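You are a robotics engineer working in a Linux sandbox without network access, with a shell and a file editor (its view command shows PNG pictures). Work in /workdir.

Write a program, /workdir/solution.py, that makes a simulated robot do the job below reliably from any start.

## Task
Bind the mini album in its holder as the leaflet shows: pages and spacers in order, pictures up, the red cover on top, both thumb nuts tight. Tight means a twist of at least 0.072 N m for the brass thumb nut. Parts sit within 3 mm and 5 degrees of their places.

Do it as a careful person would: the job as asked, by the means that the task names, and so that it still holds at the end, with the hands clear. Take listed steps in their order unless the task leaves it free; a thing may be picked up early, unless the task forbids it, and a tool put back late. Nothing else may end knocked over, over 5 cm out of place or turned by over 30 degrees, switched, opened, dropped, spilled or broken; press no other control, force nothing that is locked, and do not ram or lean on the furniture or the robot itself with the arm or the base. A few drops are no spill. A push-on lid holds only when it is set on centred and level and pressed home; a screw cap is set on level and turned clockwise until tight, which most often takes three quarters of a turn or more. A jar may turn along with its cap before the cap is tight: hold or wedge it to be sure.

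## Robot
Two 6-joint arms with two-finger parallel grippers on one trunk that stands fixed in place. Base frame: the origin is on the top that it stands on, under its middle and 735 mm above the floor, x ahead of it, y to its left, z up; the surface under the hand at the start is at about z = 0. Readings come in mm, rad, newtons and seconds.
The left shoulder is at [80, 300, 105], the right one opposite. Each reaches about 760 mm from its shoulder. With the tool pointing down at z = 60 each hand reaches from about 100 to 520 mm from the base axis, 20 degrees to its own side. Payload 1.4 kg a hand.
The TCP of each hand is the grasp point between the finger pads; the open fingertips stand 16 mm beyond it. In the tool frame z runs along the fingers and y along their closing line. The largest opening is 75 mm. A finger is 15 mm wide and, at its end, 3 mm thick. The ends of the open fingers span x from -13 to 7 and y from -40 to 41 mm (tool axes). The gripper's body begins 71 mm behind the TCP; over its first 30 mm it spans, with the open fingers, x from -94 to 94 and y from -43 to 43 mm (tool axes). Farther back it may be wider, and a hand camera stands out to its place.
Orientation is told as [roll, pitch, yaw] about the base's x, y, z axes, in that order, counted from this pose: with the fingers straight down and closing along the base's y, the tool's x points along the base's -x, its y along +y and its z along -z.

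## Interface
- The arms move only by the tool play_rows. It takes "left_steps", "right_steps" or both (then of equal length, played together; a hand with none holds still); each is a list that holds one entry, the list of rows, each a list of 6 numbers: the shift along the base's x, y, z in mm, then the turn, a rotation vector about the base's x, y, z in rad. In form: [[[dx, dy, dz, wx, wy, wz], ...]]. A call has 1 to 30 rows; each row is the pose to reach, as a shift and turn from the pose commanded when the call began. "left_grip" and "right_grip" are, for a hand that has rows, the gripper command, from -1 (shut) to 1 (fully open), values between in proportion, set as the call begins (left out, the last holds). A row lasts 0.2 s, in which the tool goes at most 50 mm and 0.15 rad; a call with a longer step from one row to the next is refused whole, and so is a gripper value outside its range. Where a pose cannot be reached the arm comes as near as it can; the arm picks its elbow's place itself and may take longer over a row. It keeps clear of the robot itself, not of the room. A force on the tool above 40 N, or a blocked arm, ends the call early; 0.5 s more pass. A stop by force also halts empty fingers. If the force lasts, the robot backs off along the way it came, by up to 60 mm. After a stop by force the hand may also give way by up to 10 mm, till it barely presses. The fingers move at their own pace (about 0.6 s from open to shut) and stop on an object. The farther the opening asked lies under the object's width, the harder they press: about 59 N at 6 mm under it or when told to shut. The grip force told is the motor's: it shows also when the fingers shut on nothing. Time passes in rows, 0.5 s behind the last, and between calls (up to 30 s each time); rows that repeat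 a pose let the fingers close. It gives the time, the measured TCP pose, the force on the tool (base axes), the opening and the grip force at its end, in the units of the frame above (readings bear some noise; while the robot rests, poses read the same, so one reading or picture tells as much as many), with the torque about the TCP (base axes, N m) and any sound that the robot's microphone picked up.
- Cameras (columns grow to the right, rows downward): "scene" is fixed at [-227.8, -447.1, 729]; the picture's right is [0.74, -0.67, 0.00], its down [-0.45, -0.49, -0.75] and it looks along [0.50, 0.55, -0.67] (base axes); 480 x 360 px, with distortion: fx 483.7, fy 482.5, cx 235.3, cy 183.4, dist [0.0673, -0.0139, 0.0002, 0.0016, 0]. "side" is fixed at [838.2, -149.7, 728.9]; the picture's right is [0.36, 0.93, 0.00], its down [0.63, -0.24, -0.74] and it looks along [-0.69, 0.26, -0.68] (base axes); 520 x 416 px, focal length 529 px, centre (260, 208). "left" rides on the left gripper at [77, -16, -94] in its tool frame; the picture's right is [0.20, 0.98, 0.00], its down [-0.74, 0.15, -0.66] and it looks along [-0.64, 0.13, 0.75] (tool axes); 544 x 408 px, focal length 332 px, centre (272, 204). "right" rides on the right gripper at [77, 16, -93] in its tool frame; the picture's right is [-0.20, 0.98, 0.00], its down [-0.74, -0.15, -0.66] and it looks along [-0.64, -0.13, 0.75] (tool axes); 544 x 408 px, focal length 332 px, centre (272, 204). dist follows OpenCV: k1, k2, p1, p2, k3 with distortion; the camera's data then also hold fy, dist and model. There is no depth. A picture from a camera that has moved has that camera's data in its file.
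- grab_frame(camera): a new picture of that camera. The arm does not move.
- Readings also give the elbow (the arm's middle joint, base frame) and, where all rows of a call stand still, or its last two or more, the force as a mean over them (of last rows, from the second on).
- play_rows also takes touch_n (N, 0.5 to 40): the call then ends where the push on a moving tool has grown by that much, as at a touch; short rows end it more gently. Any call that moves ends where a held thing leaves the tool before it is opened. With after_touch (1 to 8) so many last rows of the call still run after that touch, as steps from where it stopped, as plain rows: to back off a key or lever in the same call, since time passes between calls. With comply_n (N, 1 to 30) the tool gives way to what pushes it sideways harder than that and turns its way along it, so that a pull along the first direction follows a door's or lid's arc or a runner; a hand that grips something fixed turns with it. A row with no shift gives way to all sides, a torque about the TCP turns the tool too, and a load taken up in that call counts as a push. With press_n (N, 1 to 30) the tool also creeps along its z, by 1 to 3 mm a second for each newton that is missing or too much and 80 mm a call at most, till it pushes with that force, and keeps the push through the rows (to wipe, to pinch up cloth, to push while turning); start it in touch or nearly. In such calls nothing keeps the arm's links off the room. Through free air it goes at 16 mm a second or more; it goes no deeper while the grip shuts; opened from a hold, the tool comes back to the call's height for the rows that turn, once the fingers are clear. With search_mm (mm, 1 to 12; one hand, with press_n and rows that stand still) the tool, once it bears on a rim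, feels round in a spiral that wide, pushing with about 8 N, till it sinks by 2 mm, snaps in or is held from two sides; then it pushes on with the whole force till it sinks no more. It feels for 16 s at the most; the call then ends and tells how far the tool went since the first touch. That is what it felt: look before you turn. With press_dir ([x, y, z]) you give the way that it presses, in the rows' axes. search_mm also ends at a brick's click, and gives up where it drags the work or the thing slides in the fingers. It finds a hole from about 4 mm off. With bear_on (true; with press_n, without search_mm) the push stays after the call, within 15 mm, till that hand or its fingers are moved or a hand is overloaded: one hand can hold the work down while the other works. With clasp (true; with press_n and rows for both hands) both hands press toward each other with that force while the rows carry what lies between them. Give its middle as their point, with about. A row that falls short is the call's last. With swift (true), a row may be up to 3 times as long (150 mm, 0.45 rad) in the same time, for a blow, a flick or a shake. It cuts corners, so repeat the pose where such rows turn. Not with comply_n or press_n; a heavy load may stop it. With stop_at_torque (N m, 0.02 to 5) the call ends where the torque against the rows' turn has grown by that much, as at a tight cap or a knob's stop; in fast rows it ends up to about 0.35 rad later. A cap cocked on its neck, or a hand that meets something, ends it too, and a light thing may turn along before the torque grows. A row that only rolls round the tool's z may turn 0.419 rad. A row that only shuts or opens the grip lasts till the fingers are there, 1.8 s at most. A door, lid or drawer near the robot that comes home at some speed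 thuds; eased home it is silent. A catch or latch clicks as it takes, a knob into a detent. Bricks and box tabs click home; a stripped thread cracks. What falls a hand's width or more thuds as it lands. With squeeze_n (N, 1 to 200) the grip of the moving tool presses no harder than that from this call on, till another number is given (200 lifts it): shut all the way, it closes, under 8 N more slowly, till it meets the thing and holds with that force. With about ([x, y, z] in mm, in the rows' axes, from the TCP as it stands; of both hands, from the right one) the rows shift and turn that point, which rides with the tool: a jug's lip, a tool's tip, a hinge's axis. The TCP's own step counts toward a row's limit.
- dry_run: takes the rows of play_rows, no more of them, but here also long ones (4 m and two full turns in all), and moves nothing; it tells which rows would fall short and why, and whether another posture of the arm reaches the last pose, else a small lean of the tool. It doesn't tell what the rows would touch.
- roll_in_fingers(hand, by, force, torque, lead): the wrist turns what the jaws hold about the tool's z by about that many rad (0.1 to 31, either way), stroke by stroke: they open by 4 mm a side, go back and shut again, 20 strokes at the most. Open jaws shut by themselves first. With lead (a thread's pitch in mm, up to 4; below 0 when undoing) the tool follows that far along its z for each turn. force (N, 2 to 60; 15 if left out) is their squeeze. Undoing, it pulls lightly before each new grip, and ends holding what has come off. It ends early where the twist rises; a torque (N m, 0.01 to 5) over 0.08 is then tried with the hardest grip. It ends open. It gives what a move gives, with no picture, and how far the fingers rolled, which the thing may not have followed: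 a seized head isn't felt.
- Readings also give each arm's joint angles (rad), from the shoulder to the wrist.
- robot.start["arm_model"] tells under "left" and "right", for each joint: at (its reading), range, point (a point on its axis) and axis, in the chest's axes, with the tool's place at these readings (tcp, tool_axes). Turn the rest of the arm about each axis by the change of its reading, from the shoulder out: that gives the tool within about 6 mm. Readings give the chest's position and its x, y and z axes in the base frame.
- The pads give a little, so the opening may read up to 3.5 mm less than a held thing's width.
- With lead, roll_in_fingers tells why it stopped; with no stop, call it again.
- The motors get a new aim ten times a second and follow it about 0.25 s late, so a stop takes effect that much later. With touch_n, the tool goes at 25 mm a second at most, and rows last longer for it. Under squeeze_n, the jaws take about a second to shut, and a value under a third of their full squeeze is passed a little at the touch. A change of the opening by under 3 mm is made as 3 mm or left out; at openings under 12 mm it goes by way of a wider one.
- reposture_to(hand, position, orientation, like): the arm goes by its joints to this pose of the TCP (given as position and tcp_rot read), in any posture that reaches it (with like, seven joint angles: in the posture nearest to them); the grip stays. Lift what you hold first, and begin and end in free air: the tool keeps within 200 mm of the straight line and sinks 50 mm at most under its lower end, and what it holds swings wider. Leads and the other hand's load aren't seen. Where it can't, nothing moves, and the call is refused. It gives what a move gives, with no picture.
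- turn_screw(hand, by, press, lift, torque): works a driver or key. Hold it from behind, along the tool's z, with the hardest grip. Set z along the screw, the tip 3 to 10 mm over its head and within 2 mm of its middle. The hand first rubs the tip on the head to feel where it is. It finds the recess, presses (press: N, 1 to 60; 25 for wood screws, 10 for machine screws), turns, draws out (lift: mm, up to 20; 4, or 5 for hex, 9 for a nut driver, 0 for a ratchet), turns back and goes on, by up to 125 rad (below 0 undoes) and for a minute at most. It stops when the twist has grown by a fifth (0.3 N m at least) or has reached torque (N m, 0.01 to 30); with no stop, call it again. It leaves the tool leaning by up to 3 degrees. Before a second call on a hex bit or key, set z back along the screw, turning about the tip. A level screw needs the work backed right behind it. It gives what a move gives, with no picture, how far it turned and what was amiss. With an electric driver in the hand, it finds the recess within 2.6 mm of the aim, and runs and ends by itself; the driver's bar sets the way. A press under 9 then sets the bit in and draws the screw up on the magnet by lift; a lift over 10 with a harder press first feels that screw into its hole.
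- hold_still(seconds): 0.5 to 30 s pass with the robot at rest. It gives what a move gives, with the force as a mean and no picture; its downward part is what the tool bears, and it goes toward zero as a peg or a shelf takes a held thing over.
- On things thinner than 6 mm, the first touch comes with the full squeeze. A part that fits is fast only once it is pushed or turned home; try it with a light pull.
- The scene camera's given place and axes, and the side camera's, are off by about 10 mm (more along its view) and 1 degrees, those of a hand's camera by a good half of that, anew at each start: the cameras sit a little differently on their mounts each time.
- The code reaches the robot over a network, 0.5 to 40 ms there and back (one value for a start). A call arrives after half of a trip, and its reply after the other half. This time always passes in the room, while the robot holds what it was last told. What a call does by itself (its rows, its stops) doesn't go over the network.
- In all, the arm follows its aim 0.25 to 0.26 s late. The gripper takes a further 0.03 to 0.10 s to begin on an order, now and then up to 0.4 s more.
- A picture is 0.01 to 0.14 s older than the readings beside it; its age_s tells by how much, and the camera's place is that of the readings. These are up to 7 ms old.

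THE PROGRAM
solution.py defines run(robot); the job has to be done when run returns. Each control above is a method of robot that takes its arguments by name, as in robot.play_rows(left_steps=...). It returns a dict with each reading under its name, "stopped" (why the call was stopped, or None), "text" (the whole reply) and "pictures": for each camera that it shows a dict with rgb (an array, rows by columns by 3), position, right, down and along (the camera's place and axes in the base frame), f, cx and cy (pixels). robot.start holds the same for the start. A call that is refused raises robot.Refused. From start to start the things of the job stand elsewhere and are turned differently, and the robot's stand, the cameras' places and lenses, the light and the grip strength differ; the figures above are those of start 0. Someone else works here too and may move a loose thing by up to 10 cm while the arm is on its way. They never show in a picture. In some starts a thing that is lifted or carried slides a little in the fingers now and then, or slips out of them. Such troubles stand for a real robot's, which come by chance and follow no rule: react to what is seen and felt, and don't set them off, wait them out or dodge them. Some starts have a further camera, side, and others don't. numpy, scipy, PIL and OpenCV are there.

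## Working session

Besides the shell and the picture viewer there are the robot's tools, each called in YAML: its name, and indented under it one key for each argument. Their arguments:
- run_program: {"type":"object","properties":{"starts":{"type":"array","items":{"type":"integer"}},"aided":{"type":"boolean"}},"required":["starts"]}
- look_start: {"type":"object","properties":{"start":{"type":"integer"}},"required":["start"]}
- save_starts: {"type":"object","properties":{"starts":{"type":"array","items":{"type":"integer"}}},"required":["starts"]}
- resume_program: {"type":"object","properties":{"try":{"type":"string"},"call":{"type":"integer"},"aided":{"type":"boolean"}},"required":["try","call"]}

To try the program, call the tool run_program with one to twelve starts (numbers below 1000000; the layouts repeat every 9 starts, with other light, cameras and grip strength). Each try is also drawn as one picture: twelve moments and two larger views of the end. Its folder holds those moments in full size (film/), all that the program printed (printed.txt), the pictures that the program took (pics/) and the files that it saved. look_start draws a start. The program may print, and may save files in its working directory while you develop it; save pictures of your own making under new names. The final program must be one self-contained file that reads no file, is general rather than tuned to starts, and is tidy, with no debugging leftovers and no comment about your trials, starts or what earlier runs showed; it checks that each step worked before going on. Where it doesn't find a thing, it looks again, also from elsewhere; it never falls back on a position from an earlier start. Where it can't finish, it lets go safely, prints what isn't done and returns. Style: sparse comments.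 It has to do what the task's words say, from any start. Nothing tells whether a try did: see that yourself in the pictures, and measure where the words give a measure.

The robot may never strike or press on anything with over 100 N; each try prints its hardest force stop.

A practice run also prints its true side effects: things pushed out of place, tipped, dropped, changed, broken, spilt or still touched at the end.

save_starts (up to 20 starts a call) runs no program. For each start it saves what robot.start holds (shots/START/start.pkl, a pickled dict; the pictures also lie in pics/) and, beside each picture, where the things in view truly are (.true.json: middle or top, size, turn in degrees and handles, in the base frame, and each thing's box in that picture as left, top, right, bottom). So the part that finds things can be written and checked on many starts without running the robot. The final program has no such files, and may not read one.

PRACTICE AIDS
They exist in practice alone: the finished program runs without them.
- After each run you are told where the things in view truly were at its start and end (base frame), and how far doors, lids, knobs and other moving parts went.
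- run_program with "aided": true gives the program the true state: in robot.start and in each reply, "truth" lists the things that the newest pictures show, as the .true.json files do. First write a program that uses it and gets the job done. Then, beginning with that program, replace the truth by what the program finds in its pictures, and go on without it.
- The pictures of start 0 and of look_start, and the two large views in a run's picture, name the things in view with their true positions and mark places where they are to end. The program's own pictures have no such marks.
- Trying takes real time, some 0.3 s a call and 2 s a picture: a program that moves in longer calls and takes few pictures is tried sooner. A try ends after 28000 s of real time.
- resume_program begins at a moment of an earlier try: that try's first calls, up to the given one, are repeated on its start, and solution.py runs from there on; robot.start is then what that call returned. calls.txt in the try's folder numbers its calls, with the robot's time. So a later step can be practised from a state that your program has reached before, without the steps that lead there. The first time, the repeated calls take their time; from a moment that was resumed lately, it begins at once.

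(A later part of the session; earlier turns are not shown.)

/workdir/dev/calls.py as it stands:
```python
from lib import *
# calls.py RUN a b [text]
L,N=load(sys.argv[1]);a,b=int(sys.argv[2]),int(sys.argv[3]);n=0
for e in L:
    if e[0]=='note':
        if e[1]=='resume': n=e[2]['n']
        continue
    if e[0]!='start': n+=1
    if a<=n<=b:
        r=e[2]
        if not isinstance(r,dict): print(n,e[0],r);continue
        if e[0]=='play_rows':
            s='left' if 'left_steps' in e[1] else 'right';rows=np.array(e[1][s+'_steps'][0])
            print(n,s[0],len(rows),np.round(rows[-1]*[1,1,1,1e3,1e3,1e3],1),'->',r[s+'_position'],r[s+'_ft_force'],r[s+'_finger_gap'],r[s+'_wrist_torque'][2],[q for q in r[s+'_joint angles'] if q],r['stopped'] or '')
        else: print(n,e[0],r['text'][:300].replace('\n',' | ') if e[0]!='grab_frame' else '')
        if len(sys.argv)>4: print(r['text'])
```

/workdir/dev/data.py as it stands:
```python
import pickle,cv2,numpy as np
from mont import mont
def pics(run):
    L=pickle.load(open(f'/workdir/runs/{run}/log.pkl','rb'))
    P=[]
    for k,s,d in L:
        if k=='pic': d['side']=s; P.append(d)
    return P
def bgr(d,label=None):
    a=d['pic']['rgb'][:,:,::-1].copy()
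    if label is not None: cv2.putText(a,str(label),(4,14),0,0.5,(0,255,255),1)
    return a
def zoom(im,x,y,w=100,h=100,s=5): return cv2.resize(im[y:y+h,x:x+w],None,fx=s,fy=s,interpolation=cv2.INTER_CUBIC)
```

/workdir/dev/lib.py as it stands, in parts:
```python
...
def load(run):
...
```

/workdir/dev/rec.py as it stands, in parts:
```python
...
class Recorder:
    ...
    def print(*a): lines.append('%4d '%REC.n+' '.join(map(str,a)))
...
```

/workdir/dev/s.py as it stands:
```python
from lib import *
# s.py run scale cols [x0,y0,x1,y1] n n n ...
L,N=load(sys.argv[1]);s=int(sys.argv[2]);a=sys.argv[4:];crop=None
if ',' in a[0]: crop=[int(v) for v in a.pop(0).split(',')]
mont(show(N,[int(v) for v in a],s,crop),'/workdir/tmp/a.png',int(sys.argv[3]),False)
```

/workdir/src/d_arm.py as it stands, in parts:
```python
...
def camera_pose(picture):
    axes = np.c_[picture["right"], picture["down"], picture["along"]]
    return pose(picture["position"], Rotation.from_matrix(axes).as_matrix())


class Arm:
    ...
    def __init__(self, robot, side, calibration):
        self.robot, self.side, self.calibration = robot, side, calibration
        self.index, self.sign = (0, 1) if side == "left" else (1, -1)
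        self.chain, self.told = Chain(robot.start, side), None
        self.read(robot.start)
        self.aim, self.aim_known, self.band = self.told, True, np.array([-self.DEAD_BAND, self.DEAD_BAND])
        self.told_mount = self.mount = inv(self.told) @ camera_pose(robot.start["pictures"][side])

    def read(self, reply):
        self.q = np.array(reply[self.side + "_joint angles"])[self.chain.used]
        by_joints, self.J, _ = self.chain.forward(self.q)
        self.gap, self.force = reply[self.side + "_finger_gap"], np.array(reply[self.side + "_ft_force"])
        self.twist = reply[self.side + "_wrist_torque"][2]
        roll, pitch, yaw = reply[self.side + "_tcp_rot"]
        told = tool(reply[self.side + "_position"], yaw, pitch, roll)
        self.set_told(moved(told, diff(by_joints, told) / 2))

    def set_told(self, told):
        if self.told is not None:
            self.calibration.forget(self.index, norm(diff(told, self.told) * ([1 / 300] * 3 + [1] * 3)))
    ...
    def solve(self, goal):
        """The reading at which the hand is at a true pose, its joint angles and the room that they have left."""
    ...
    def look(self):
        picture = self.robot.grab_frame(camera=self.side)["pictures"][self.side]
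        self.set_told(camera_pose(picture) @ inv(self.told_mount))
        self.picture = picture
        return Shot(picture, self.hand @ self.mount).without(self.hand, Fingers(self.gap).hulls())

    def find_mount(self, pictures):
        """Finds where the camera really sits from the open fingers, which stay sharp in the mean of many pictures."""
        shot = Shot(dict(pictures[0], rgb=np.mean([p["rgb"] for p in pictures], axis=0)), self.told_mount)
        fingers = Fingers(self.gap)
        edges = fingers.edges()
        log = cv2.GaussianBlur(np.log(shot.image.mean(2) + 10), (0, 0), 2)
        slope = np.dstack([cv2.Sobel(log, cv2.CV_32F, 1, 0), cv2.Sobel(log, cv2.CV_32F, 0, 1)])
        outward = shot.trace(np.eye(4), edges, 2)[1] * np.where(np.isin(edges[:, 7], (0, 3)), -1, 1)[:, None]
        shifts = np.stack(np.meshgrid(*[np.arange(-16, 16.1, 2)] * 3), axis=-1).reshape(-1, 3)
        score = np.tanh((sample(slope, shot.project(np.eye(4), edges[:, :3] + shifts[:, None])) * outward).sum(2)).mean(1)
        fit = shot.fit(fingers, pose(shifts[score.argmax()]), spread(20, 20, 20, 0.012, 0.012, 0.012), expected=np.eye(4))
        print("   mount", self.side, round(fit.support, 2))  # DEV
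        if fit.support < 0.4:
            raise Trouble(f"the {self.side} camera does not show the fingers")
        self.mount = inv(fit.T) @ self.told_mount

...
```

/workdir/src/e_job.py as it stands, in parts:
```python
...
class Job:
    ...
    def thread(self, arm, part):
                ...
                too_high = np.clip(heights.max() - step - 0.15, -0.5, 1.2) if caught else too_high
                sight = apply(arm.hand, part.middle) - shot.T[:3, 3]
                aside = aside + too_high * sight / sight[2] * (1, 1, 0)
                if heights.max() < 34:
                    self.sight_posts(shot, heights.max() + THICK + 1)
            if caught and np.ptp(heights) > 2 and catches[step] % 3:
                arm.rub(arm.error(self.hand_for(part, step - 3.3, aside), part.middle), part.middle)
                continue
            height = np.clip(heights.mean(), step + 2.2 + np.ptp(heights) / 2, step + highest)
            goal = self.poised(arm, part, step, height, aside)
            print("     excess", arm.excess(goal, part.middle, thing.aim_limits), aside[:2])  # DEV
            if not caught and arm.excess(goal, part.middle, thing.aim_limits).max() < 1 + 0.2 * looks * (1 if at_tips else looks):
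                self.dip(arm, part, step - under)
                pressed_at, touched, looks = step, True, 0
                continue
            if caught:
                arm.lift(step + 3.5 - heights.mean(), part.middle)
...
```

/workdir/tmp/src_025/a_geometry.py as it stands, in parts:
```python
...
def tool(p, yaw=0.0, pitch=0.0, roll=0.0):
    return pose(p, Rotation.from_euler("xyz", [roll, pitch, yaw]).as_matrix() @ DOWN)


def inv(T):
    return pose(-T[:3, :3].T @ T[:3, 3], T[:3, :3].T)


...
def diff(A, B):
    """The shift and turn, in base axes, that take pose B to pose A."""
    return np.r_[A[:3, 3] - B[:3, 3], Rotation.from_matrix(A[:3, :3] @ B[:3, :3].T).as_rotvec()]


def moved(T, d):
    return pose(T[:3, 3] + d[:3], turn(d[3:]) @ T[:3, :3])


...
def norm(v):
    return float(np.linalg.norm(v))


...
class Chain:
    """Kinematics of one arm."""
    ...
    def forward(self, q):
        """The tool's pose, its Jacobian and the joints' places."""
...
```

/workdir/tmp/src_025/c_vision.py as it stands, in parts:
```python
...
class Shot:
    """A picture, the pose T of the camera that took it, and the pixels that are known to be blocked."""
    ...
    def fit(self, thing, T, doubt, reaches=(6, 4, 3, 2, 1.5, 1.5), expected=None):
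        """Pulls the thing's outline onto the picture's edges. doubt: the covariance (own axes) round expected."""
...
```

```bash
cd /workdir/dev && cat > r26.py <<'E'
from lib import *
r=sys.argv[1];a,b=int(sys.argv[2]),int(sys.argv[3])
L,N=load(r)
for d in N:
    if a<=d['n']<=b and d['tag'] in('holder','held'): print(d['n'],d['tag'],'%.2f %d'%(d['fit'].support,d['fit'].good.sum()),d['off']*[1,1,1,1e3,1e3,1e3])
E
python3 r26.py 028_start108 660 735; python3 calls.py 028_start108 668 712; python3 s.py 028_start108 1 3 667 694 732
```

```text
665 held 0.98 47 [-0.21 -0.01  0.7  -0.07 -0.14 -0.  ]
667 held 0.96 46 [-0.29  0.    0.57  0.04  1.14 -0.  ]
667 holder 0.98 124 [-0.26  0.33  0.15  0.36  0.16 -3.4 ]
669 held 0.96 46 [-0.34  0.02  0.7   0.23  0.87  0.  ]
669 holder 0.92 120 [ 0.6   0.47  0.05  0.95 -1.72 -0.45]
675 held 0.98 47 [-0.14  0.01  0.38  0.34  0.53 -0.  ]
675 holder 0.97 121 [-0.2   0.92  0.07  2.31  0.82 -1.48]
681 held 0.90 43 [-0.04  0.01  0.28  0.41  0.55  0.  ]
681 holder 0.98 125 [ 0.22  0.35 -0.02  1.32  0.06  1.37]
684 held 0.90 43 [-0.05  0.01  0.27  0.36  0.51  0.  ]
684 holder 0.95 124 [ 0.18  0.42  0.01  1.25 -0.2   0.16]
689 held 0.90 43 [-0.09  0.01  0.3   0.34  0.4   0.  ]
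689 holder 0.97 124 [ 0.22  0.44  0.05  1.35 -0.32 -0.29]
694 held 0.94 45 [-0.02  0.01  0.25  0.28  0.69 -0.  ]
694 holder 0.96 130 [ 0.35 -0.21 -0.03 -0.82 -1.32 -0.17]
700 held 0.92 44 [-0.07  0.01  0.29  0.29  0.58  0.  ]
700 holder 0.97 129 [ 0.43  0.84 -0.12  2.42 -1.46 -0.33]
705 held 0.90 43 [-0.18 -0.01  0.37  0.22  0.22 -0.  ]
705 holder 0.98 123 [-0.12 -0.09  0.03 -0.27  0.78  0.36]
711 held 1.00 48 [-0.18  0.01  0.33 -0.14  0.89  0.  ]
711 holder 0.94 112 [-0.1  -0.11  0.1  -0.56  0.38 -0.71]
717 held 0.98 47 [-0.22  0.01  0.36 -0.09  0.53  0.  ]
717 holder 0.96 123 [ 0.13  0.14  0.03  0.27 -0.27  0.01]
723 held 0.98 47 [-0.27  0.01  0.4  -0.21  0.68  0.  ]
723 holder 0.95 130 [ 0.36  0.97 -0.07  3.08 -0.87 -0.02]
725 held 0.98 47 [-0.24  0.03  0.38 -0.17  0.75  0.  ]
725 holder 0.97 121 [ 0.28  0.32 -0.24  1.18 -1.22  0.26]
729 held 0.96 46 [-0.34  0.01  0.47 -0.25  0.82  0.  ]
729 holder 0.98 126 [-0.01 -0.26 -0.03 -0.68  0.26  0.69]
732 held 1.00 48 [-0.25  0.02  0.4  -0.24  1.07  0.  ]
732 holder 0.95 111 [-0.65  0.11  0.2   0.19  2.71 -1.05]
668 l 3 [  1.4   1.8 -11.1 -13.4 -43.3  19.7] -> [273.2, 100.7, 83.1] [3.9, -2.7, 0.8] 16.1 -0.05 [0.82, 0.159, 1.812, 1.101, 1.546, -0.579] 
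669 grab_frame 
670 l 3 [  5.   -0.8  -2.2   8.3  -7.1 -12.7] -> [276.0, 99.5, 83.2] [0.9, -1.7, 0.8] 16.1 0.02 [0.819, 0.155, 1.815, 1.086, 1.552, -0.581] 
671 l 3 [-6.3  0.9 -0.8 -1.3 36.1  7.1] -> [275.1, 99.7, 83.0] [1.9, -0.3, 0.3] 16.1 -0.05 [0.819, 0.155, 1.815, 1.089, 1.548, -0.579] 
672 l 2 [ 1.7  3.4  0.3 18.3 -9.6 -5.4] -> [274.1, 102.0, 83.2] [0.0, -0.2, 0.1] 16.1 0.04 [0.819, 0.155, 1.815, 1.098, 1.55, -0.581] 
673 l 3 [  1.3  -6.7  -1.  -32.6  -0.5   6.5] -> [274.7, 100.5, 83.1] [0.0, -0.7, -0.3] 16.1 -0.03 [0.819, 0.155, 1.815, 1.093, 1.548, -0.579] 
674 l 3 [-1.9  4.   0.5 18.8  7.3 -7. ] -> [274.3, 100.9, 83.2] [0.8, 0.0, 0.6] 16.1 0.04 [0.819, 0.155, 1.815, 1.094, 1.55, -0.581] 
675 grab_frame 
676 l 2 [  2.5   1.2   0.5   7.1 -16.   -1.1] -> [274.6, 101.4, 83.3] [-0.2, -0.1, -1.0] 16.1 0.03 [0.819, 0.155, 1.815, 1.094, 1.552, -0.581] 
677 l 2 [-2.2  0.4 -0.1  0.6 11.3  8.1] -> [274.5, 102.1, 83.0] [0.8, -0.5, -0.5] 16.1 0.0 [0.815, 0.155, 1.815, 1.096, 1.55, -0.581] 
678 l 2 [ -1.7  -1.2  -0.5 -10.9  14.3  -9. ] -> [273.7, 102.2, 83.1] [0.2, -1.0, 0.8] 16.1 0.03 [0.817, 0.155, 1.815, 1.1, 1.548, -0.581] 
679 l 3 [  4.5  -2.7  -0.2  -9.1 -20.1  -1.8] -> [274.7, 101.5, 83.3] [1.3, -2.1, -0.2] 16.1 0.02 [0.817, 0.154, 1.815, 1.094, 1.55, -0.59] 
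680 l 3 [-4.7  2.3  0.4  7.9 17.6 23. ] -> [273.8, 101.8, 83.2] [0.2, 0.3, 0.3] 16.1 -0.02 [0.817, 0.155, 1.815, 1.098, 1.548, -0.579] 
681 grab_frame 
682 l 3 [  6.3  -0.7   0.1   1.3 -29.9 -16.7] -> [275.1, 101.2, 83.1] [1.1, -0.1, -0.2] 16.1 0.02 [0.817, 0.155, 1.815, 1.093, 1.552, -0.581] 
683 l 3 [-5.7  1.1 -0.1  1.1 28.8  6. ] -> [274.2, 101.9, 83.3] [0.1, -0.1, 0.0] 16.1 0.01 [0.817, 0.155, 1.815, 1.096, 1.548, -0.581] 
684 grab_frame 
685 l 3 [  5.9  -1.    0.2  -1.  -29.   -6. ] -> [275.6, 101.3, 83.2] [0.3, -1.4, 0.3] 16.1 0.02 [0.817, 0.154, 1.815, 1.091, 1.552, -0.581] 
686 l 3 [-5.7  1.1 -0.   0.5 28.1  6. ] -> [274.6, 101.6, 83.2] [-0.1, -0.5, 0.0] 16.1 0.01 [0.817, 0.154, 1.815, 1.094, 1.548, -0.581] 
687 l 2 [  1.6   2.7   0.5  15.1 -11.5   3.7] -> [274.7, 102.0, 83.1] [0.7, -0.7, 0.2] 16.1 0.03 [0.815, 0.154, 1.815, 1.096, 1.55, -0.581] 
688 l 2 [ -2.2  -2.   -0.4 -13.1  16.2 -11.3] -> [274.2, 102.2, 83.3] [0.5, -1.1, -0.2] 16.1 0.02 [0.817, 0.154, 1.815, 1.098, 1.548, -0.581] 
689 grab_frame 
690 l 3 [  6.   -1.8   0.   -3.3 -32.2   9.2] -> [275.2, 101.9, 83.4] [0.4, -0.1, 0.5] 16.1 0.05 [0.815, 0.154, 1.815, 1.094, 1.552, -0.581] 
691 l 3 [-5.2  1.2  0.   0.3 28.6 -9.4] -> [274.0, 101.4, 83.1] [0.7, -0.4, -0.8] 16.1 0.0 [0.819, 0.154, 1.815, 1.096, 1.548, -0.583] 
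692 l 2 [  1.4   2.3   0.4  17.1 -15.2  22.2] -> [273.9, 103.3, 83.2] [-1.2, -0.9, -0.6] 16.1 -0.06 [0.815, 0.154, 1.815, 1.101, 1.552, -0.581] 
693 l 3 [  1.6  -5.8  -0.9 -30.8   2.9 -22.6] -> [274.0, 102.0, 83.1] [-0.6, 0.2, 1.1] 16.1 0.05 [0.817, 0.154, 1.815, 1.098, 1.548, -0.583] 
694 grab_frame 
695 l 2 [  2.8   1.6   0.4  10.6 -19.1   9.2] -> [275.4, 101.6, 83.0] [1.6, -1.5, 0.1] 16.1 0.02 [0.815, 0.154, 1.815, 1.091, 1.552, -0.581] 
696 l 3 [-5.6  1.6 -0.1  1.5 29.9 -8.9] -> [274.4, 101.4, 83.2] [0.0, -0.2, 0.1] 16.1 0.0 [0.817, 0.154, 1.815, 1.094, 1.548, -0.583] 
697 l 2 [  1.3   2.3   0.5  15.3 -13.3  21.8] -> [274.1, 102.6, 83.2] [1.0, 0.0, -0.2] 16.1 -0.01 [0.817, 0.154, 1.815, 1.1, 1.552, -0.581] 
698 l 3 [  1.   -5.6  -0.8 -27.2   2.2  -8.1] -> [274.1, 101.4, 83.2] [1.5, 0.3, 0.0] 16.1 0.0 [0.817, 0.154, 1.815, 1.096, 1.548, -0.579] 
699 l 2 [  1.9   3.4   0.6  18.4 -11.7 -11.6] -> [274.7, 102.1, 83.2] [0.6, -1.2, -0.8] 16.1 0.03 [0.817, 0.154, 1.815, 1.096, 1.55, -0.581] 
700 grab_frame 
701 l 2 [ 1.7 -0.6 -0.  -3.  -9.4 -1. ] -> [275.1, 102.0, 83.3] [-0.4, -0.8, -0.1] 16.1 0.0 [0.817, 0.154, 1.815, 1.094, 1.553, -0.583] 
702 l 3 [-5.   2.4  0.2  9.  20.8 19.9] -> [274.0, 103.1, 83.3] [-1.6, 0.1, -0.9] 16.1 -0.01 [0.817, 0.154, 1.815, 1.101, 1.552, -0.581] 
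703 l 3 [  3.6  -3.3  -0.4 -14.1 -10.9 -20. ] -> [274.9, 102.7, 83.3] [0.2, -0.6, 0.4] 16.1 0.04 [0.815, 0.154, 1.815, 1.098, 1.552, -0.583] 
704 l 2 [-2.8 -0.3 -0.1 -4.8 15.3  6.6] -> [274.4, 102.3, 83.3] [0.0, -0.3, -0.1] 16.1 -0.02 [0.817, 0.154, 1.815, 1.098, 1.55, -0.581] 
705 grab_frame 
706 l 2 [  3.5   0.6   0.2   6.5 -22.    4.3] -> [275.4, 102.2, 83.5] [-0.6, -0.1, -0.7] 16.1 0.03 [0.815, 0.154, 1.815, 1.094, 1.553, -0.581] 
707 l 3 [-5.7  1.2  0.   0.5 30.7 -0.5] -> [274.0, 102.2, 83.3] [-1.0, -0.8, -0.4] 16.1 -0.05 [0.815, 0.154, 1.815, 1.098, 1.546, -0.581] 
708 l 3 [  4.4  -2.5  -0.2 -10.  -17.9 -10.5] -> [274.7, 101.4, 83.1] [1.2, -2.1, 0.4] 16.1 0.02 [0.817, 0.154, 1.815, 1.093, 1.548, -0.583] 
709 l 3 [-1.7  4.7  0.6 23.2  2.2  8.3] -> [274.2, 102.3, 83.5] [0.0, 0.6, -0.7] 16.1 -0.01 [0.815, 0.154, 1.815, 1.098, 1.548, -0.583] 
710 l 3 [  0.4  -5.4  -0.7 -26.3   3.2   0.8] -> [273.9, 101.1, 83.3] [-0.2, 0.1, -0.7] 16.1 -0.01 [0.817, 0.154, 1.815, 1.094, 1.546, -0.581] 
711 grab_frame 
712 l 2 [  2.5   1.9   0.5  12.1 -19.2   1.8] -> [275.3, 101.0, 83.1] [1.6, -0.9, 0.4] 16.1 -0.04 [0.817, 0.154, 1.815, 1.091, 1.548, -0.581] 
```

View /workdir/tmp/a.png

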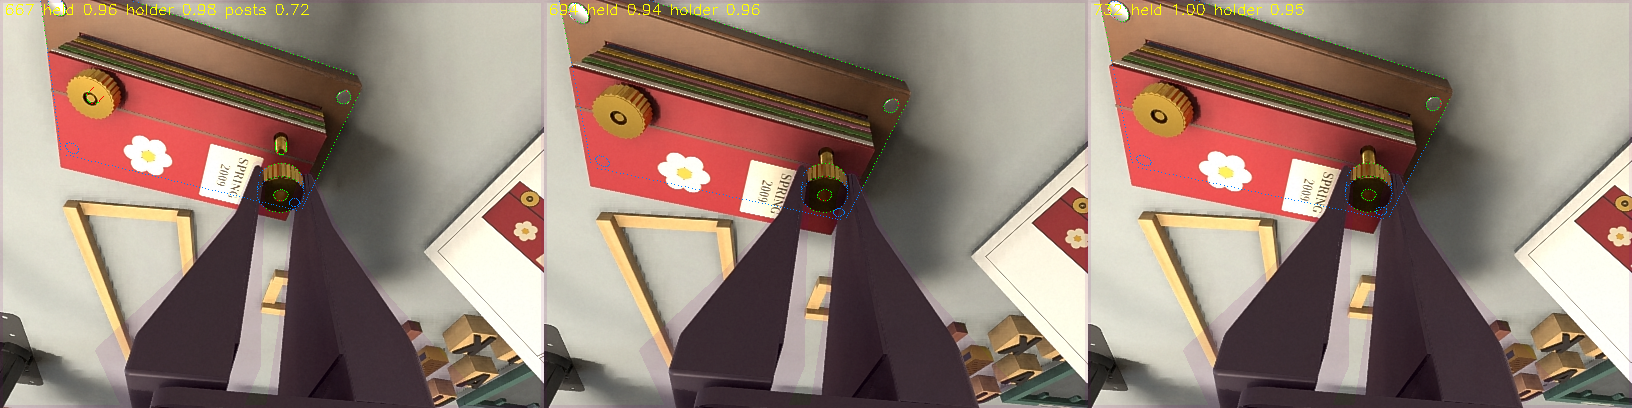

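```bash
cd /workdir/dev && cat > r27.py <<'E'
from lib import *
for r in sys.argv[1:]:
    L=pickle.load(open(f'/workdir/runs/{r}/log.pkl','rb'));S=L[0][2];n=0
    ch={s:Chain(S,s) for s in('left','right')}
    def told(R,s):
        a=R[s+'_tcp_rot'];return tool(R[s+'_position'],a[2],a[1],a[0])
    M={s:inv(told(S,s))@camera_pose(S['pictures'][s]) for s in ch}
    last={};A={s:[] for s in ch};B={s:[] for s in ch};Ns={s:[] for s in ch}
    for e in L:
        if e[0] in('note','start'): continue
        n+=1
        if not isinstance(e[2],dict): continue
        if e[0]=='play_rows':
            s='left' if 'left_steps' in e[1] else 'right';last[s]=e[2]
        if e[0]=='grab_frame':
            s=e[1]['camera'];R=last[s]
            T=told(R,s);F=ch[s].forward(np.array(R[s+'_joint angles'])[ch[s].used])[0];C=camera_pose(e[2]['pictures'][s])@inv(M[s])
            A[s].append(diff(F,T)[:3]);B[s].append(diff(C,T)[:3]);Ns[s].append(n)
    for s in ch:
        a,b,k=np.array(A[s]),np.array(B[s]),np.array(Ns[s])
        print(r,s,'FK-read',a.mean(0),a.std(0),'cam-read',b.mean(0),b.std(0))
        if r=='028_start108' and s=='left':
            m=(k>668)&(k<735);print('   ',a[m].mean(0),a[m].std(0),b[m].mean(0),b[m].std(0))
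E
python3 r27.py 028_start108 028_start107 027_start105 027_start103 025_start101
```

```text
028_start108 left FK-read [-0.03  0.14 -0.01] [0.23 0.24 0.21] cam-read [-0.28  0.3   0.24] [0.83 0.32 0.19]
    [ 0.    0.17 -0.01] [0.25 0.27 0.2 ] [-1.4   0.44  0.11] [0.17 0.15 0.11]
028_start108 right FK-read [0.01 0.09 0.06] [0.29 0.22 0.27] cam-read [-0.13 -0.15  0.26] [0.32 0.5  0.17]
028_start107 left FK-read [-0.04  0.12 -0.02] [0.23 0.21 0.22] cam-read [0.26 0.14 0.01] [0.27 0.27 0.16]
028_start107 right FK-read [-0.11  0.16  0.  ] [0.27 0.24 0.26] cam-read [-0.23 -0.01  0.15] [0.38 0.27 0.14]
027_start105 left FK-read [ 0.1   0.15 -0.05] [0.24 0.21 0.23] cam-read [0.07 0.25 0.06] [0.51 0.69 0.19]
027_start105 right FK-read [0.12 0.19 0.07] [0.25 0.25 0.25] cam-read [-0.09 -0.02 -0.  ] [0.52 0.21 0.2 ]
027_start103 left FK-read [-0.13  0.15 -0.02] [0.23 0.23 0.24] cam-read [ 0.24  0.19 -0.01] [0.35 0.58 0.16]
027_start103 right FK-read [-0.09  0.24  0.  ] [0.28 0.22 0.24] cam-read [-0.07 -0.07 -0.03] [0.91 0.34 0.23]
025_start101 left FK-read [ 0.02 -0.03  0.11] [0.24 0.22 0.21] cam-read [-0.    0.12 -0.02] [0.33 0.56 0.21]
025_start101 right FK-read [0.07 0.1  0.14] [0.25 0.23 0.27] cam-read [-0.33 -0.18  0.1 ] [0.47 0.23 0.19]
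```

```bash
cd /workdir/dev && cat > r28.py <<'E'
from lib import *
for r in sys.argv[1:]:
    L=pickle.load(open(f'/workdir/runs/{r}/log.pkl','rb'));S=L[0][2]
    def told(R,s):
        a=R[s+'_tcp_rot'];return tool(R[s+'_position'],a[2],a[1],a[0])
    ch={s:Chain(S,s) for s in('left','right')}
    M={s:inv(told(S,s))@camera_pose(S['pictures'][s]) for s in ch}
    last={};D={s:[] for s in M}
    for e in L:
        if e[0] in('note','start') or not isinstance(e[2],dict): continue
        if e[0]=='play_rows':
            s='left' if 'left_steps' in e[1] else 'right';last[s]=(e[2],len(e[1][s+'_steps'][0]))
        if e[0]=='grab_frame':
            keys=list(e[2]);s=e[1]['camera'];R,k=last[s];T=told(R,s)
            F=ch[s].forward(np.array(R[s+'_joint angles'])[ch[s].used])[0];T=moved(T,diff(F,T)/2)
            D[s].append((T,diff(camera_pose(e[2]['pictures'][s])@inv(M[s]),T),k))
    for s in M:
        A=np.vstack([np.c_[np.eye(3),T[:3,:3]] for T,d,k in D[s]]);k=np.array([k for T,d,k in D[s]])
        for nm,sl,sc in(('pos',slice(0,3),1),('rot',slice(3,6),1e3)):
            b=np.concatenate([d[sl] for T,d,k in D[s]])*sc;x=np.linalg.solve(A.T@A+0.1*np.eye(6),A.T@b);res=(b-A@x).reshape(-1,3)
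            print(r,s,nm,'base',x[:3],'hand',x[3:],'res short',res[k<5].std(0),'long',res[k>=5].std(0),'max',np.abs(res).max().round(1))
print(keys)
E
python3 r28.py 028_start108 028_start107 027_start105 027_start103
```

```text
028_start108 left pos base [-0.37  1.04  0.34] hand [-0.47 -1.09  0.1 ] res short [0.15 0.17 0.16] long [0.17 0.16 0.19] max 0.5
028_start108 left rot base [ 1.78  1.55 -1.3 ] hand [ 1.84 -2.29 -1.43] res short [0.56 0.51 0.56] long [0.46 0.54 0.86] max 2.4
028_start108 right pos base [ 0.54 -0.63  0.84] hand [0.82 0.52 0.63] res short [0.2  0.15 0.17] long [0.18 0.17 0.2 ] max 0.5
028_start108 right rot base [ 1.79  1.77 -1.44] hand [ 1.35 -1.93 -0.97] res short [0.54 0.5  0.52] long [0.68 0.72 0.61] max 1.7
028_start107 left pos base [ 0.6  -0.03  0.32] hand [0.39 0.17 0.32] res short [0.14 0.13 0.16] long [0.16 0.14 0.16] max 0.5
028_start107 left rot base [-0.45  1.58  0.93] hand [-0.7  -1.33  0.78] res short [0.52 0.52 0.55] long [0.44 0.52 0.73] max 2.1
028_start107 right pos base [-0.76 -0.46 -0.03] hand [-0.78  0.24 -0.12] res short [0.15 0.16 0.17] long [0.18 0.19 0.18] max 0.5
028_start107 right rot base [-0.39  1.61  0.24] hand [-0.73 -2.2   0.62] res short [0.49 0.44 0.62] long [0.48 0.58 0.51] max 1.6
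027_start105 left pos base [0.78 0.2  0.5 ] hand [ 1.08 -0.21  0.47] res short [0.17 0.15 0.15] long [0.18 0.17 0.17] max 0.5
027_start105 left rot base [-0.04 -0.84  0.01] hand [-0.54  0.95  0.09] res short [0.57 0.58 0.49] long [0.54 0.64 0.95] max 2.2
027_start105 right pos base [-0.5  -0.73  0.52] hand [-0.46  0.65  0.65] res short [0.15 0.15 0.18] long [0.18 0.19 0.17] max 0.5
027_start105 right rot base [ 0.01 -0.79 -0.25] hand [ 0.36 -0.64 -0.6 ] res short [0.57 0.41 0.49] long [0.52 0.69 0.67] max 1.7
027_start103 left pos base [0.91 0.4  0.35] hand [ 0.82 -0.4   0.35] res short [0.17 0.15 0.15] long [0.16 0.16 0.14] max 0.5
027_start103 left rot base [-0.58 -0.67 -0.33] hand [-1.43  0.16 -0.42] res short [0.54 0.48 0.54] long [0.58 0.52 0.76] max 2.0
027_start103 right pos base [-0.36 -1.08  0.2 ] hand [-0.85  1.06  0.33] res short [0.15 0.16 0.24] long [0.16 0.19 0.18] max 0.7
027_start103 right rot base [-0.68 -0.79  0.5 ] hand [-2.3   0.07  1.17] res short [0.49 0.4  0.51] long [0.58 0.51 0.53] max 1.3
['stopped', 'text', 'taken', 'truth', 'pictures']
```

```bash
cd /workdir && python3 - <<'E'
def sub(f,a,b):
    t=open(f).read(); assert t.count(a)==1,(f,a,t.count(a)); open(f,'w').write(t.replace(a,b))
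D='src/d_arm.py'
sub(D,'''        self.set_told(moved(told, diff(by_joints, told) / 2))

    def set_told(self, told):
        if self.told''','''        told = moved(told, diff(by_joints, told) / 2)
        if self.told''')
sub(D,'''        self.told_mount = self.mount = inv''','''        self.mount = inv''')
sub(D,'''        picture = self.robot.grab_frame(camera=self.side)["pictures"][self.side]
        self.set_told(camera_pose(picture) @ inv(self.told_mount))
        self.picture = picture
        return Shot(picture, self.hand''','''        self.picture = self.robot.grab_frame(camera=self.side)["pictures"][self.side]
        return Shot(self.picture, self.hand''')
sub(D,'''axis=0)), self.told_mount)''','''axis=0)), self.mount)''')
sub(D,'''inv(fit.T) @ self.told_mount''','''inv(fit.T) @ self.mount''')
E
grep -n "told_mount\|set_told" src/*.py; awk '$1>=315 && $1<=415' runs/028_start107/out.txt | cut -c1-130;  awk '$1>=445 && $1<=525' runs/028_start108/out.txt | cut -c1-130
```

```text
 315 spacer right [335.2 -66.3  11.2] [-8.   0.  -3.9] pitch -0.1 cost 3.14 crowding 0.0
 322    grasp error [ 0.5 -0.5 -0.3 -4.5  2.2 -0.5]
 328    posts 0.96 1.0 [-0.6  0.8 -0.5]
 331    at [ 0.3  0.  45.8  0.2  0.  47.8] [-0.5  0.1  1.6] 
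 331      excess [1.  0.7 0.3 0.1] [0 0]
 335    at [ 0.5  0.5 38.7  0.5  0.6 39.9] [-0.2 -0.4  1. ] 40.0
 335      excess [1.5 2.9 0.1 0.3] [0 0]
 342    at [-0.1  0.9 43.2 -0.1  1.1 44.4] [2.  5.6 1.5] 
 342      excess [2.2 0.  0.3 0.4] [0 0]
 348    at [ 0.6  1.  43.1  0.6  1.1 44.6] [0.6 2.6 0.3] 
 348      excess [2.6 0.  0.3 0.2] [0 0]
 351    at [-0.3 -0.5 43.3 -0.3 -0.6 44.5] [ 0.2  0.  -0.2] 
 351      excess [2.4 0.  0.1 0. ] [0 0]
 355    at [-0.2 -0.2 43.3 -0.2 -0.1 44.7] [-0.9 -2.4 -1. ] 
 355      excess [1.2 0.  0.2 0.3] [0 0]
 358    at [-0.6 -1.  34.1 -0.6 -0.9 34.7] [-1.7 -4.2 -1.5] 40.0
 358      excess [3.6 0.  0.2 0.3] [-0.4  0.1]
 364    at [ 0.4 -0.3 34.5  0.4 -0.5 34.8] [1.7 1.4 0. ] 
 364      excess [2.6 0.  0.2 0.5] [-0.4  0.1]
 370    at [-1.  -0.2 34.7 -1.   0.  35. ] [-0.6  0.3 -0.8] 
 370      excess [2.4 0.  0.2 0.5] [-0.4  0.1]
 374    at [-0.9 -0.4 29.8 -0.9 -0.2 29.7] [-0.7 -2.3  0.8] 30.8
 374    posts 0.9 0.94 [-0.5  0.3  0.3]
 374      excess [3.8 2.8 0.1 0.3] [ 0.5 -0.1]
 380    at [ 0.3 -0.3 33.5  0.3 -0.3 34.2] [-1.5 -2.7  0.2] 
 380      excess [1.5 0.  0.2 0.1] [ 0.5 -0.1]
 384    at [ 0.1 -0.4 30.8  0.1 -0.3 31.3] [-1.6 -4.2  1.7] 30.8
 384    posts 0.9 0.91 [-0.7  0.5 -0. ]
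 384      excess [4.5 1.9 0.1 0.4] [-0.4  0.8]
 391    at [-1.1 -0.2 31.8 -1.1 -0.5 32. ] [0.4 0.5 0.2] 
 391    posts 0.97 0.91 [-0.6  0.5  0.1]
 391      excess [4.1 1.  0.1 0.8] [-0.4  0.8]
 393    at [-0.1  0.6 31.7 -0.1  0.4 32.4] [ 0.6  0.6 -1.1] 
 393    posts 0.8 1.0 [-0.7  0.4  0.3]
 393      excess [1.4 1.1 0.2 0.3] [-0.4  0.8]
 397    at [ 0.3  1.  30.6  0.3  1.  31.1] [-2.1 -5.4  0.7] 30.8
 397    posts 0.52 1.0 [-0.3  0.3 -0. ]
 397      excess [4.2 2.  0.1 0.1] [-0.1 -0.7]
 401    at [-0.3 -0.3 31.3 -0.3 -0.5 31.6] [ 0.2 -0.7 -1.6] 
 401    posts 0.93 0.91 [-0.9  0.4 -0.1]
 401      excess [0.8 1.4 0.  0.5] [-0.1 -0.7]
 405    at [ 0.2 -0.5 30.8  0.2 -0.7 30.9] [-1.8 -5.1  0.6] 30.8
 405    posts 0.95 0.9 [-0.8  0.4 -0.6]
 405      excess [3.2 1.9 0.1 0.3] [ 0.8 -0. ]
 407    at [ 0.3  0.  32.6  0.3 -0.1 32.8] [2.4 5.5 1.7] 
 407    posts 0.91 1.0 [-0.6  0.4  0.2]
 407      excess [1.9 0.3 0.  0.6] [ 0.8 -0. ]
 409    at [ 0.5  0.1 32.5  0.5 -0.  32.8] [-0.9 -3.5 -2.1] 
 409    posts 0.91 0.98 [-0.3  0.5 -0.2]
 409      excess [1.9 0.4 0.1 0.3] [ 0.8 -0. ]
 412    at [-0.3 -0.3 28.8 -0.3 -0.4 29. ] [-1.6 -4.7 -1.3] 30.8
 412   through 1 4
 445 red cover right [ 221.9 -220.2   12. ] [-24.    0.   -3.4] pitch -0.0 cost 2.86 crowding 0.0
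 456    grasp error [-0.7 -0.  -0.5 -0.   4.8  2.9]
 462    posts 0.94 0.5 [-0.3 -0.1  0.2]
 466    at [ 0.9 -0.1 43.3  0.9 -0.1 45.1] [-0.1  0.4 -1. ] 
 466      excess [2.3 0.  0.2 0.1] [0 0]
 469    at [ 0.3  0.6 43.4  0.3  0.6 44.7] [ 0.4 -0.3  0.2] 
 469      excess [1.1 0.  0.1 0. ] [0 0]
 472    at [ 0.5 -0.  34.9  0.5 -0.1 35. ] [-2.1 -3.4 -0.2] 40.0
 472      excess [2.2 0.  0.1 0.2] [-0.4 -0. ]
 475    at [-0.8  0.3 35.2 -0.8  0.2 35.2] [-2.7 -3.4 -1.4] 
 475      excess [1.7 0.  0.2 0.2] [-0.4 -0. ]
 479    at [-0.4  0.1 31.1 -0.4 -0.  30.4] [-2.9 -5.7  0.1] 30.8
 479    posts 0.93 1.0 [-0.1  0.   0.3]
 479      excess [1.9 2.1 0.3 0.2] [-0.2  0. ]
 486    at [-1.6 -0.1 31.6 -1.6  0.  32. ] [ 2.1  0.9 -0.8] 
 486    posts 0.91 1.0 [ 0.1 -0.1  0.2]
 486      excess [4.6 1.2 0.1 0.4] [-0.2 -0. ]
 492    at [ 0.6  0.6 32.1  0.6  0.8 32.1] [ 0.2  0.8 -1.7] 
 492    posts 0.91 1.0 [ 0.2  0.1 -0.2]
 492      excess [1.9 0.7 0.1 0.6] [-0.2 -0. ]
 496    at [ 0.6  0.5 31.9  0.6  0.7 31.5] [-2.1 -4.4  1.7] 30.8
 496    posts 0.89 1.0 [-0.  -0.1  0.3]
 496      excess [4.4 1.2 0.2 0.4] [-0.9  0.7]
 501    at [-1.5  1.  32.  -1.5  1.  31.8] [-1.2 -3.4 -1.8] 
 501    posts 0.8 1.0 [0.1 0.  0.1]
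 501      excess [2.3 1.  0.2 0. ] [-0.9  0.7]
 504    slid? 0.79 0.84 [ 0.   0.   0.6 -4.5 14.3  2.7]
 504    at [-1.   0.7 32.1 -1.   0.7 32.2] [ 0.8  1.6 -1.4] 
 504    posts 0.84 1.0 [ 0.1 -0.  -0.3]
 504      excess [0.7 0.8 0.1 0.1] [-0.9  0.7]
 508    at [-1.6  1.  31.2 -1.6  1.2 31.3] [-1.  -1.8  2.7] 30.8
 508    posts 0.86 1.0 [-0.   0.1 -0. ]
 508      excess [5.3 1.5 0.1 0.3] [-0.3 -0.7]
 515    at [ 0.6  0.3 31.8  0.6  0.3 31.6] [ 1.7  1.9 -0.5] 
 515    posts 0.89 1.0 [ 0.3  0.2 -0.3]
 515      excess [2.1 1.2 0.2 0.1] [-0.3 -0.7]
 518    at [ 0.2  0.3 32.   0.2  0.5 31.8] [ 1.4  2.6 -1.2] 
 518    posts 0.91 1.0 [ 0.2  0.2 -0.3]
 518      excess [2.5 1.  0.1 0.5] [-0.3 -0.7]
 521    at [-0.2 -0.  27.8 -0.2  0.  27.9] [-0.7 -2.6 -0.2] 30.8
 521   through 0 3
 524    posts 0.8 1.0 [ 0.3  0.1 -0.4]
 524    seated 0.92 0.94 [-0.3  0.2  0.1 -2.1  5.7 -1.4]
 524    checkpoint
```

```bash
cd /workdir && sed -i 's/step + 2.2 + np.ptp/step + 2.7 + np.ptp/' src/e_job.py && cd dev && cat > r29.py <<'E'
from lib import *
for r in sys.argv[1:]:
    L,N=load(r);H=[d for d in N if d['tag']=='held']
    print(r,len(H),'min support %.2f'%min(d['fit'].support for d in H),[(d['n'],d['thing'].name[:3],np.round(d['off']*[1,1,1,1e3,1e3,1e3]).astype(int).tolist()) for d in H if norm(d['off'][:3])>2 or norm(d['off'][3:])>0.04][:14])
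    P=[d for d in N if d['tag']=='part'];print('   part merits',np.round(sorted(d['merit'] for d in P)[:6],2))
    for tag in('holder','seated','nut'):
        P=[d for d in N if d['tag']==tag];print('  ',tag,np.round(sorted(d['fit'].support for d in P)[:6],2))
E
python3 r29.py 025_start101 025_start102 027_start105 027_start103 028_start107 028_start108; grep -h -i -o "slid[^.]*\|slip[^.]*" ../runs/028*/calls.txt | head
```

```text
025_start101 161 min support 0.18 [(665, 'gre', [0, 0, 1, 4, -56, -1]), (765, 'tit', [-9, 0, 5, 0, -116, 5]), (895, 'thu', [3, 0, -2, 0, 0, 0]), (902, 'thu', [2, 0, -1, 0, 1, 0]), (905, 'thu', [2, 0, -1, 0, 1, 0]), (909, 'thu', [2, 0, -1, 0, 1, 0]), (916, 'thu', [2, 0, -1, 0, 1, 0]), (925, 'thu', [2, 0, 1, 0, 1, 0])]
   part merits [0.19 0.77 0.8  0.82 0.82 0.82]
   holder [0.66 0.7  0.71 0.73 0.74 0.74]
   seated [0.72 0.82 0.83 0.84 0.87 0.88]
   nut [0.7  0.78 0.81 0.82 0.83 0.83]
025_start102 123 min support 0.76 [(414, 'spa', [1, 0, 2, 1, -126, -16])]
   part merits [0.86 0.86 0.87 0.87 0.89 0.89]
   holder [0.78 0.81 0.82 0.82 0.83 0.83]
   seated [0.74 0.78 0.8  0.83 0.86 0.88]
   nut [0.75 0.83 0.83 0.85 0.85 0.86]
027_start105 94 min support 0.81 [(464, 'tit', [0, 0, -8, 19, 128, 6]), (537, 'thu', [2, 0, -1, 0, 0, 0]), (679, 'thu', [2, 0, -1, 0, 1, 0]), (686, 'thu', [2, 0, -1, 0, 0, 0]), (694, 'thu', [2, 0, -1, 0, 0, 0]), (697, 'thu', [2, 0, -1, 0, 0, 0]), (700, 'thu', [2, 0, -1, 0, 0, 0]), (703, 'thu', [2, 0, -1, 0, 0, 0]), (706, 'thu', [2, 0, -1, 0, 0, 0]), (709, 'thu', [2, 0, -1, 0, 0, 0]), (712, 'thu', [2, 0, -1, 0, 0, 0]), (715, 'thu', [2, 0, -1, 0, 0, 0])]
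   part merits [0.87 0.87 0.88 0.9  0.91 0.91]
   holder [0.79 0.8  0.8  0.82 0.83 0.83]
   seated [0.82 0.83 0.85 0.85 0.87 0.9 ]
   nut [0.45 0.88 0.9  0.92 0.92 0.93]
027_start103 91 min support 0.73 [(583, 'thu', [2, 0, -1, 0, 1, 0])]
   part merits [0.83 0.85 0.85 0.86 0.86 0.87]
   holder [0.79 0.79 0.79 0.8  0.81 0.84]
   seated [0.73 0.78 0.78 0.8  0.85 0.87]
   nut [0.85 0.85 0.86 0.88 0.89 0.89]
028_start107 103 min support 0.82 [(533, 'tit', [0, 0, -3, 4, -78, 0])]
   part merits [0.91 0.93 0.93 0.93 0.93 0.93]
   holder [0.82 0.82 0.83 0.85 0.88 0.88]
   seated [0.78 0.82 0.83 0.84 0.88 0.89]
   nut [0.91 0.92 0.93 0.93 0.93 0.94]
028_start108 124 min support 0.79 []
   part merits [0.86 0.86 0.88 0.89 0.89 0.91]
   holder [0.83 0.85 0.85 0.86 0.87 0.88]
   seated [0.82 0.83 0.87 0.89 0.89 0.9 ]
   nut [0.9  0.92 0.93 0.93 0.93 0.93]
```

```bash
cd /workdir/dev && awk '$1>=436 && $1<=480' ../runs/027_start105/out.txt | cut -c1-140; python3 calls.py 027_start105 440 468;  awk '$1>=520 && $1<=545' ../runs/028_start107/out.txt | cut -c1-140; python3 calls.py 028_start107 524 540; python3 s.py 027_start105 1 3 456 458 460 464 466 445
```

```text
 436 title page left [204.5 299.7  12.1] [ 8.   0.  -2.8] pitch 0.3 cost 5.96 crowding 0.0
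 442    grasp error [-0.2 -0.4 -0.2  0.3 -1.8  4.6]
 454 title page left [216.  -48.7  12. ] [-24.    0.   -4.5] pitch -0.0 cost 2.18 crowding 0.0
 460    grasp error [-0.6  0.7 -0.8  5.   3.3  3.2]
 464    slid? 0.32 0.95 [  0.3   0.1  -7.9  18.7 128.1   5.5]
 466    posts 0.93 0.5 [-0.4 -0.2  0.5]
 470    at [ 0.6 -0.9 44.4  0.5 -1.  46.7] [-1.8  1.5 -0.5] 
 470      excess [1.  0.  0.3 0.5] [0 0]
 473    at [-0.8  0.8 33.7 -0.8  0.5 33.6] [-1.1  0.9  0.5] 40.0
 473    posts 0.93 1.0 [-0.3 -0.3  0.6]
 473      excess [4.4 0.  0.3 0.8] [-0.5 -0.1]
 475    at [-0.3 -0.2 33.6 -0.3 -0.4 33.8] [-0.7  0.5 -0.3] 
 475    posts 0.89 1.0 [-0.3 -0.2  0.5]
 475      excess [0.8 0.  0.1 0.5] [-0.5 -0.1]
 477    at [-1.1  0.6 27.7 -1.1  0.5 26.5] [-0.2  0.1  0.6] 30.8
 477   through 0 0
 480    posts 0.99 1.0 [-0.3 -0.   1.3]
 480    seated 0.92 0.9 [-1.   0.5  0.2  1.5  1.6 -0.1]
 480    checkpoint
440 grab_frame 
441 l 6 [  0.1  -2.7 -16.4 -11.2  -2.5  23.2] -> [196.5, 307.2, 30.6] [1.0, -0.3, 1.0] 75.1 0.01 [-0.047, 0.119, 2.234, 1.171, 1.567, -0.026] 
442 grab_frame 
443 l 5 [0. 0. 0. 0. 0. 0.] -> [196.4, 307.1, 30.4] [0.5, -1.1, 3.3] 57.0 0.04 [-0.047, 0.119, 2.236, 1.171, 1.567, -0.026] 
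444 l 5 [  6.2   0.4  20.4   1.5 -27.6  -1.2] -> [197.9, 307.1, 42.0] [-0.8, -0.9, -2.3] 57.0 -0.01 [-0.047, 0.096, 2.206, 1.218, 1.567, -0.026] 
445 l 6 [-0.1  0.5 49.6  0.  -2.8 -3.5] -> [199.3, 307.2, 91.6] [-1.2, -1.4, -2.2] 57.0 0.02 [-0.049, 0.019, 2.07, 1.422, 1.567, -0.026] 
446 grab_frame 
447 dry_run every row is in reach
448 dry_run every row is in reach
449 l 19 [  16.1 -340.2   -5.7   80.3   18.4  180.9] -> [218.5, -29.2, 92.8] [-2.6, 3.8, -1.0] 57.0 -0.04 [0.89, 0.611, 1.262, 1.482, 1.285, 1.072] 
450 l 9 [ -0.7   1.9 -66.8   2.7   3.5   4. ] -> [218.8, -30.6, 31.6] [-0.3, 0.9, 0.8] 57.0 0.0 [0.892, 0.656, 1.431, 1.264, 1.285, 1.077] 
451 l 2 [0. 0. 0. 0. 0. 0.] -> [217.9, -30.9, 30.5] [0.4, -0.4, 1.0] 75.1 -0.03 [0.892, 0.661, 1.433, 1.262, 1.278, 1.077] 
452 l 9 [  4.2  -0.3  75.  -28.2 -22.3   0.1] -> [219.1, -29.5, 87.2] [-0.5, 0.2, -0.9] 75.1 0.0 [0.887, 0.63, 1.26, 1.482, 1.278, 1.075] 
453 dry_run every row is in reach
454 dry_run every row is in reach
455 l 7 [ -36.    -3.8   -9.3   79.1 -317.6  -12.1] -> [184.0, -34.8, 86.5] [2.6, -4.1, 0.3] 75.1 0.01 [1.086, 0.438, 1.452, 1.325, 1.545, 1.299] 
456 grab_frame 
457 l 5 [  2.8   3.1 -56.7  24.4  22.9 -11. ] -> [185.4, -34.1, 42.0] [-1.2, 0.6, 1.5] 75.1 0.04 [1.082, 0.459, 1.599, 1.148, 1.546, 1.292] 
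458 grab_frame 
459 l 6 [ -0.8  -1.2 -15.9  -4.1   9.1  14.5] -> [186.2, -35.6, 25.8] [0.4, -0.4, 2.0] 75.1 0.01 [1.08, 0.48, 1.635, 1.089, 1.545, 1.292] 
460 grab_frame 
461 l 5 [0. 0. 0. 0. 0. 0.] -> [186.4, -35.2, 24.3] [0.2, -1.2, 3.8] 57.4 -0.02 [1.079, 0.485, 1.635, 1.089, 1.541, 1.292] 
462 l 4 [  3.1  -4.4  29.  -34.8 -18.6  -0. ] -> [186.2, -34.4, 34.0] [-1.2, -0.6, -1.2] 57.4 0.04 [1.077, 0.475, 1.609, 1.129, 1.541, 1.292] 
463 l 6 [-0.3  3.1 52.2  3.1  1.8 -5.2] -> [187.0, -33.3, 86.8] [-0.5, -0.2, -2.1] 57.0 0.06 [1.073, 0.442, 1.447, 1.33, 1.541, 1.288] 
464 grab_frame 
465 l 9 [  24.9   92.1   -9.2  -12.2 -132.9 -228.6] -> [210.1, 55.4, 87.9] [1.6, -4.1, 1.2] 57.0 0.04 [0.935, 0.138, 1.815, 1.161, 1.635, 0.925] 
466 grab_frame 
467 l 7 [  7.4  38.3  -5.6 -72.2 -26.8  -0.7] -> [220.9, 96.0, 82.6] [1.4, -2.2, 0.9] 57.0 0.04 [0.81, -0.016, 1.998, 1.056, 1.616, 0.801] 
468 l 4 [ 0.7 -3.  -9.1 24.2 27.9 14.6] -> [221.4, 94.0, 78.8] [0.7, -0.3, 1.4] 57.0 -0.05 [0.812, 0.002, 1.997, 1.049, 1.613, 0.801] 
 520 title page left [213.5 325.7  12. ] [ 8.   0.  -3.6] pitch 0.15 cost 3.96 crowding 0.0
 529    grasp error [-0.5  0.2 -0.2 -9.3 -3.2 -5.6]
 533    slid? 0.64 0.96 [ -0.3   0.   -3.1   4.1 -77.8  -0.5]
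 541 title page left [219.3 412.7  12. ] [-24.    0.   -4.5] pitch -0.0 cost 1.98 crowding 0.0
524 grab_frame 
525 l 3 [  5.8  -2.3   0.2  -4.4 -32.8  12.6] -> [214.5, 324.5, 37.2] [0.7, -0.9, 1.0] 74.9 -0.03 [-0.113, -0.026, 2.26, 1.093, 1.567, -0.178] 
526 l 4 [ -2.5   1.    7.6   7.9 -17.7  -9.9] -> [215.4, 324.5, 40.2] [1.6, -0.4, -0.9] 74.9 -0.08 [-0.112, -0.049, 2.26, 1.094, 1.567, -0.178] 
527 l 5 [ -2.8   0.8 -23.7  14.3  51.9   1.3] -> [215.3, 323.3, 23.5] [-0.1, 1.0, 1.3] 74.9 -0.02 [-0.105, 0.019, 2.281, 1.042, 1.569, -0.164] 
528 l 3 [  1.    2.2   7.    5.  -11.9 -19.3] -> [215.4, 324.2, 24.7] [2.4, 0.4, -1.3] 74.9 -0.03 [-0.101, 0.01, 2.283, 1.044, 1.578, -0.164] 
529 grab_frame 
530 l 5 [0. 0. 0. 0. 0. 0.] -> [215.2, 324.5, 24.7] [1.7, 0.7, -0.2] 57.0 0.01 [-0.099, 0.01, 2.283, 1.044, 1.58, -0.164] 
531 l 5 [  6.4   0.6  16.1   2.7 -25.1   0.7] -> [216.4, 324.9, 37.7] [-0.5, -0.8, -1.9] 57.0 0.03 [-0.103, -0.019, 2.251, 1.096, 1.58, -0.166] 
532 l 6 [-0.3  0.1 49.3  0.8 -6.7  0.1] -> [217.6, 324.9, 86.5] [0.3, -0.4, -2.7] 57.0 0.06 [-0.103, -0.079, 2.103, 1.3, 1.58, -0.166] 
533 grab_frame 
534 dry_run every row is in reach
535 dry_run every row is in reach
536 l 8 [  5.2  89.   -5.7 -11.6 107.5  -0.7] -> [223.3, 411.7, 85.8] [-2.9, -1.4, -1.1] 57.0 0.05 [-0.422, 0.096, 1.958, 1.332, 1.66, -0.478] 
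537 l 9 [ -4.9  -2.7 -63.9  -3.    7.7  -3.9] -> [222.3, 411.9, 27.1] [0.6, -1.3, 2.0] 57.0 -0.03 [-0.422, 0.182, 2.112, 1.101, 1.663, -0.48] 
538 l 2 [0. 0. 0. 0. 0. 0.] -> [222.1, 412.3, 26.8] [1.0, -0.1, 1.3] 74.9 0.05 [-0.422, 0.183, 2.112, 1.1, 1.665, -0.482] 
539 l 9 [  5.2   0.9  69.2  12.3 -27.2   0.2] -> [223.7, 412.3, 85.1] [-0.3, -0.5, -2.0] 74.9 0.06 [-0.421, 0.105, 1.955, 1.332, 1.665, -0.482] 
540 dry_run every row is in reach
```

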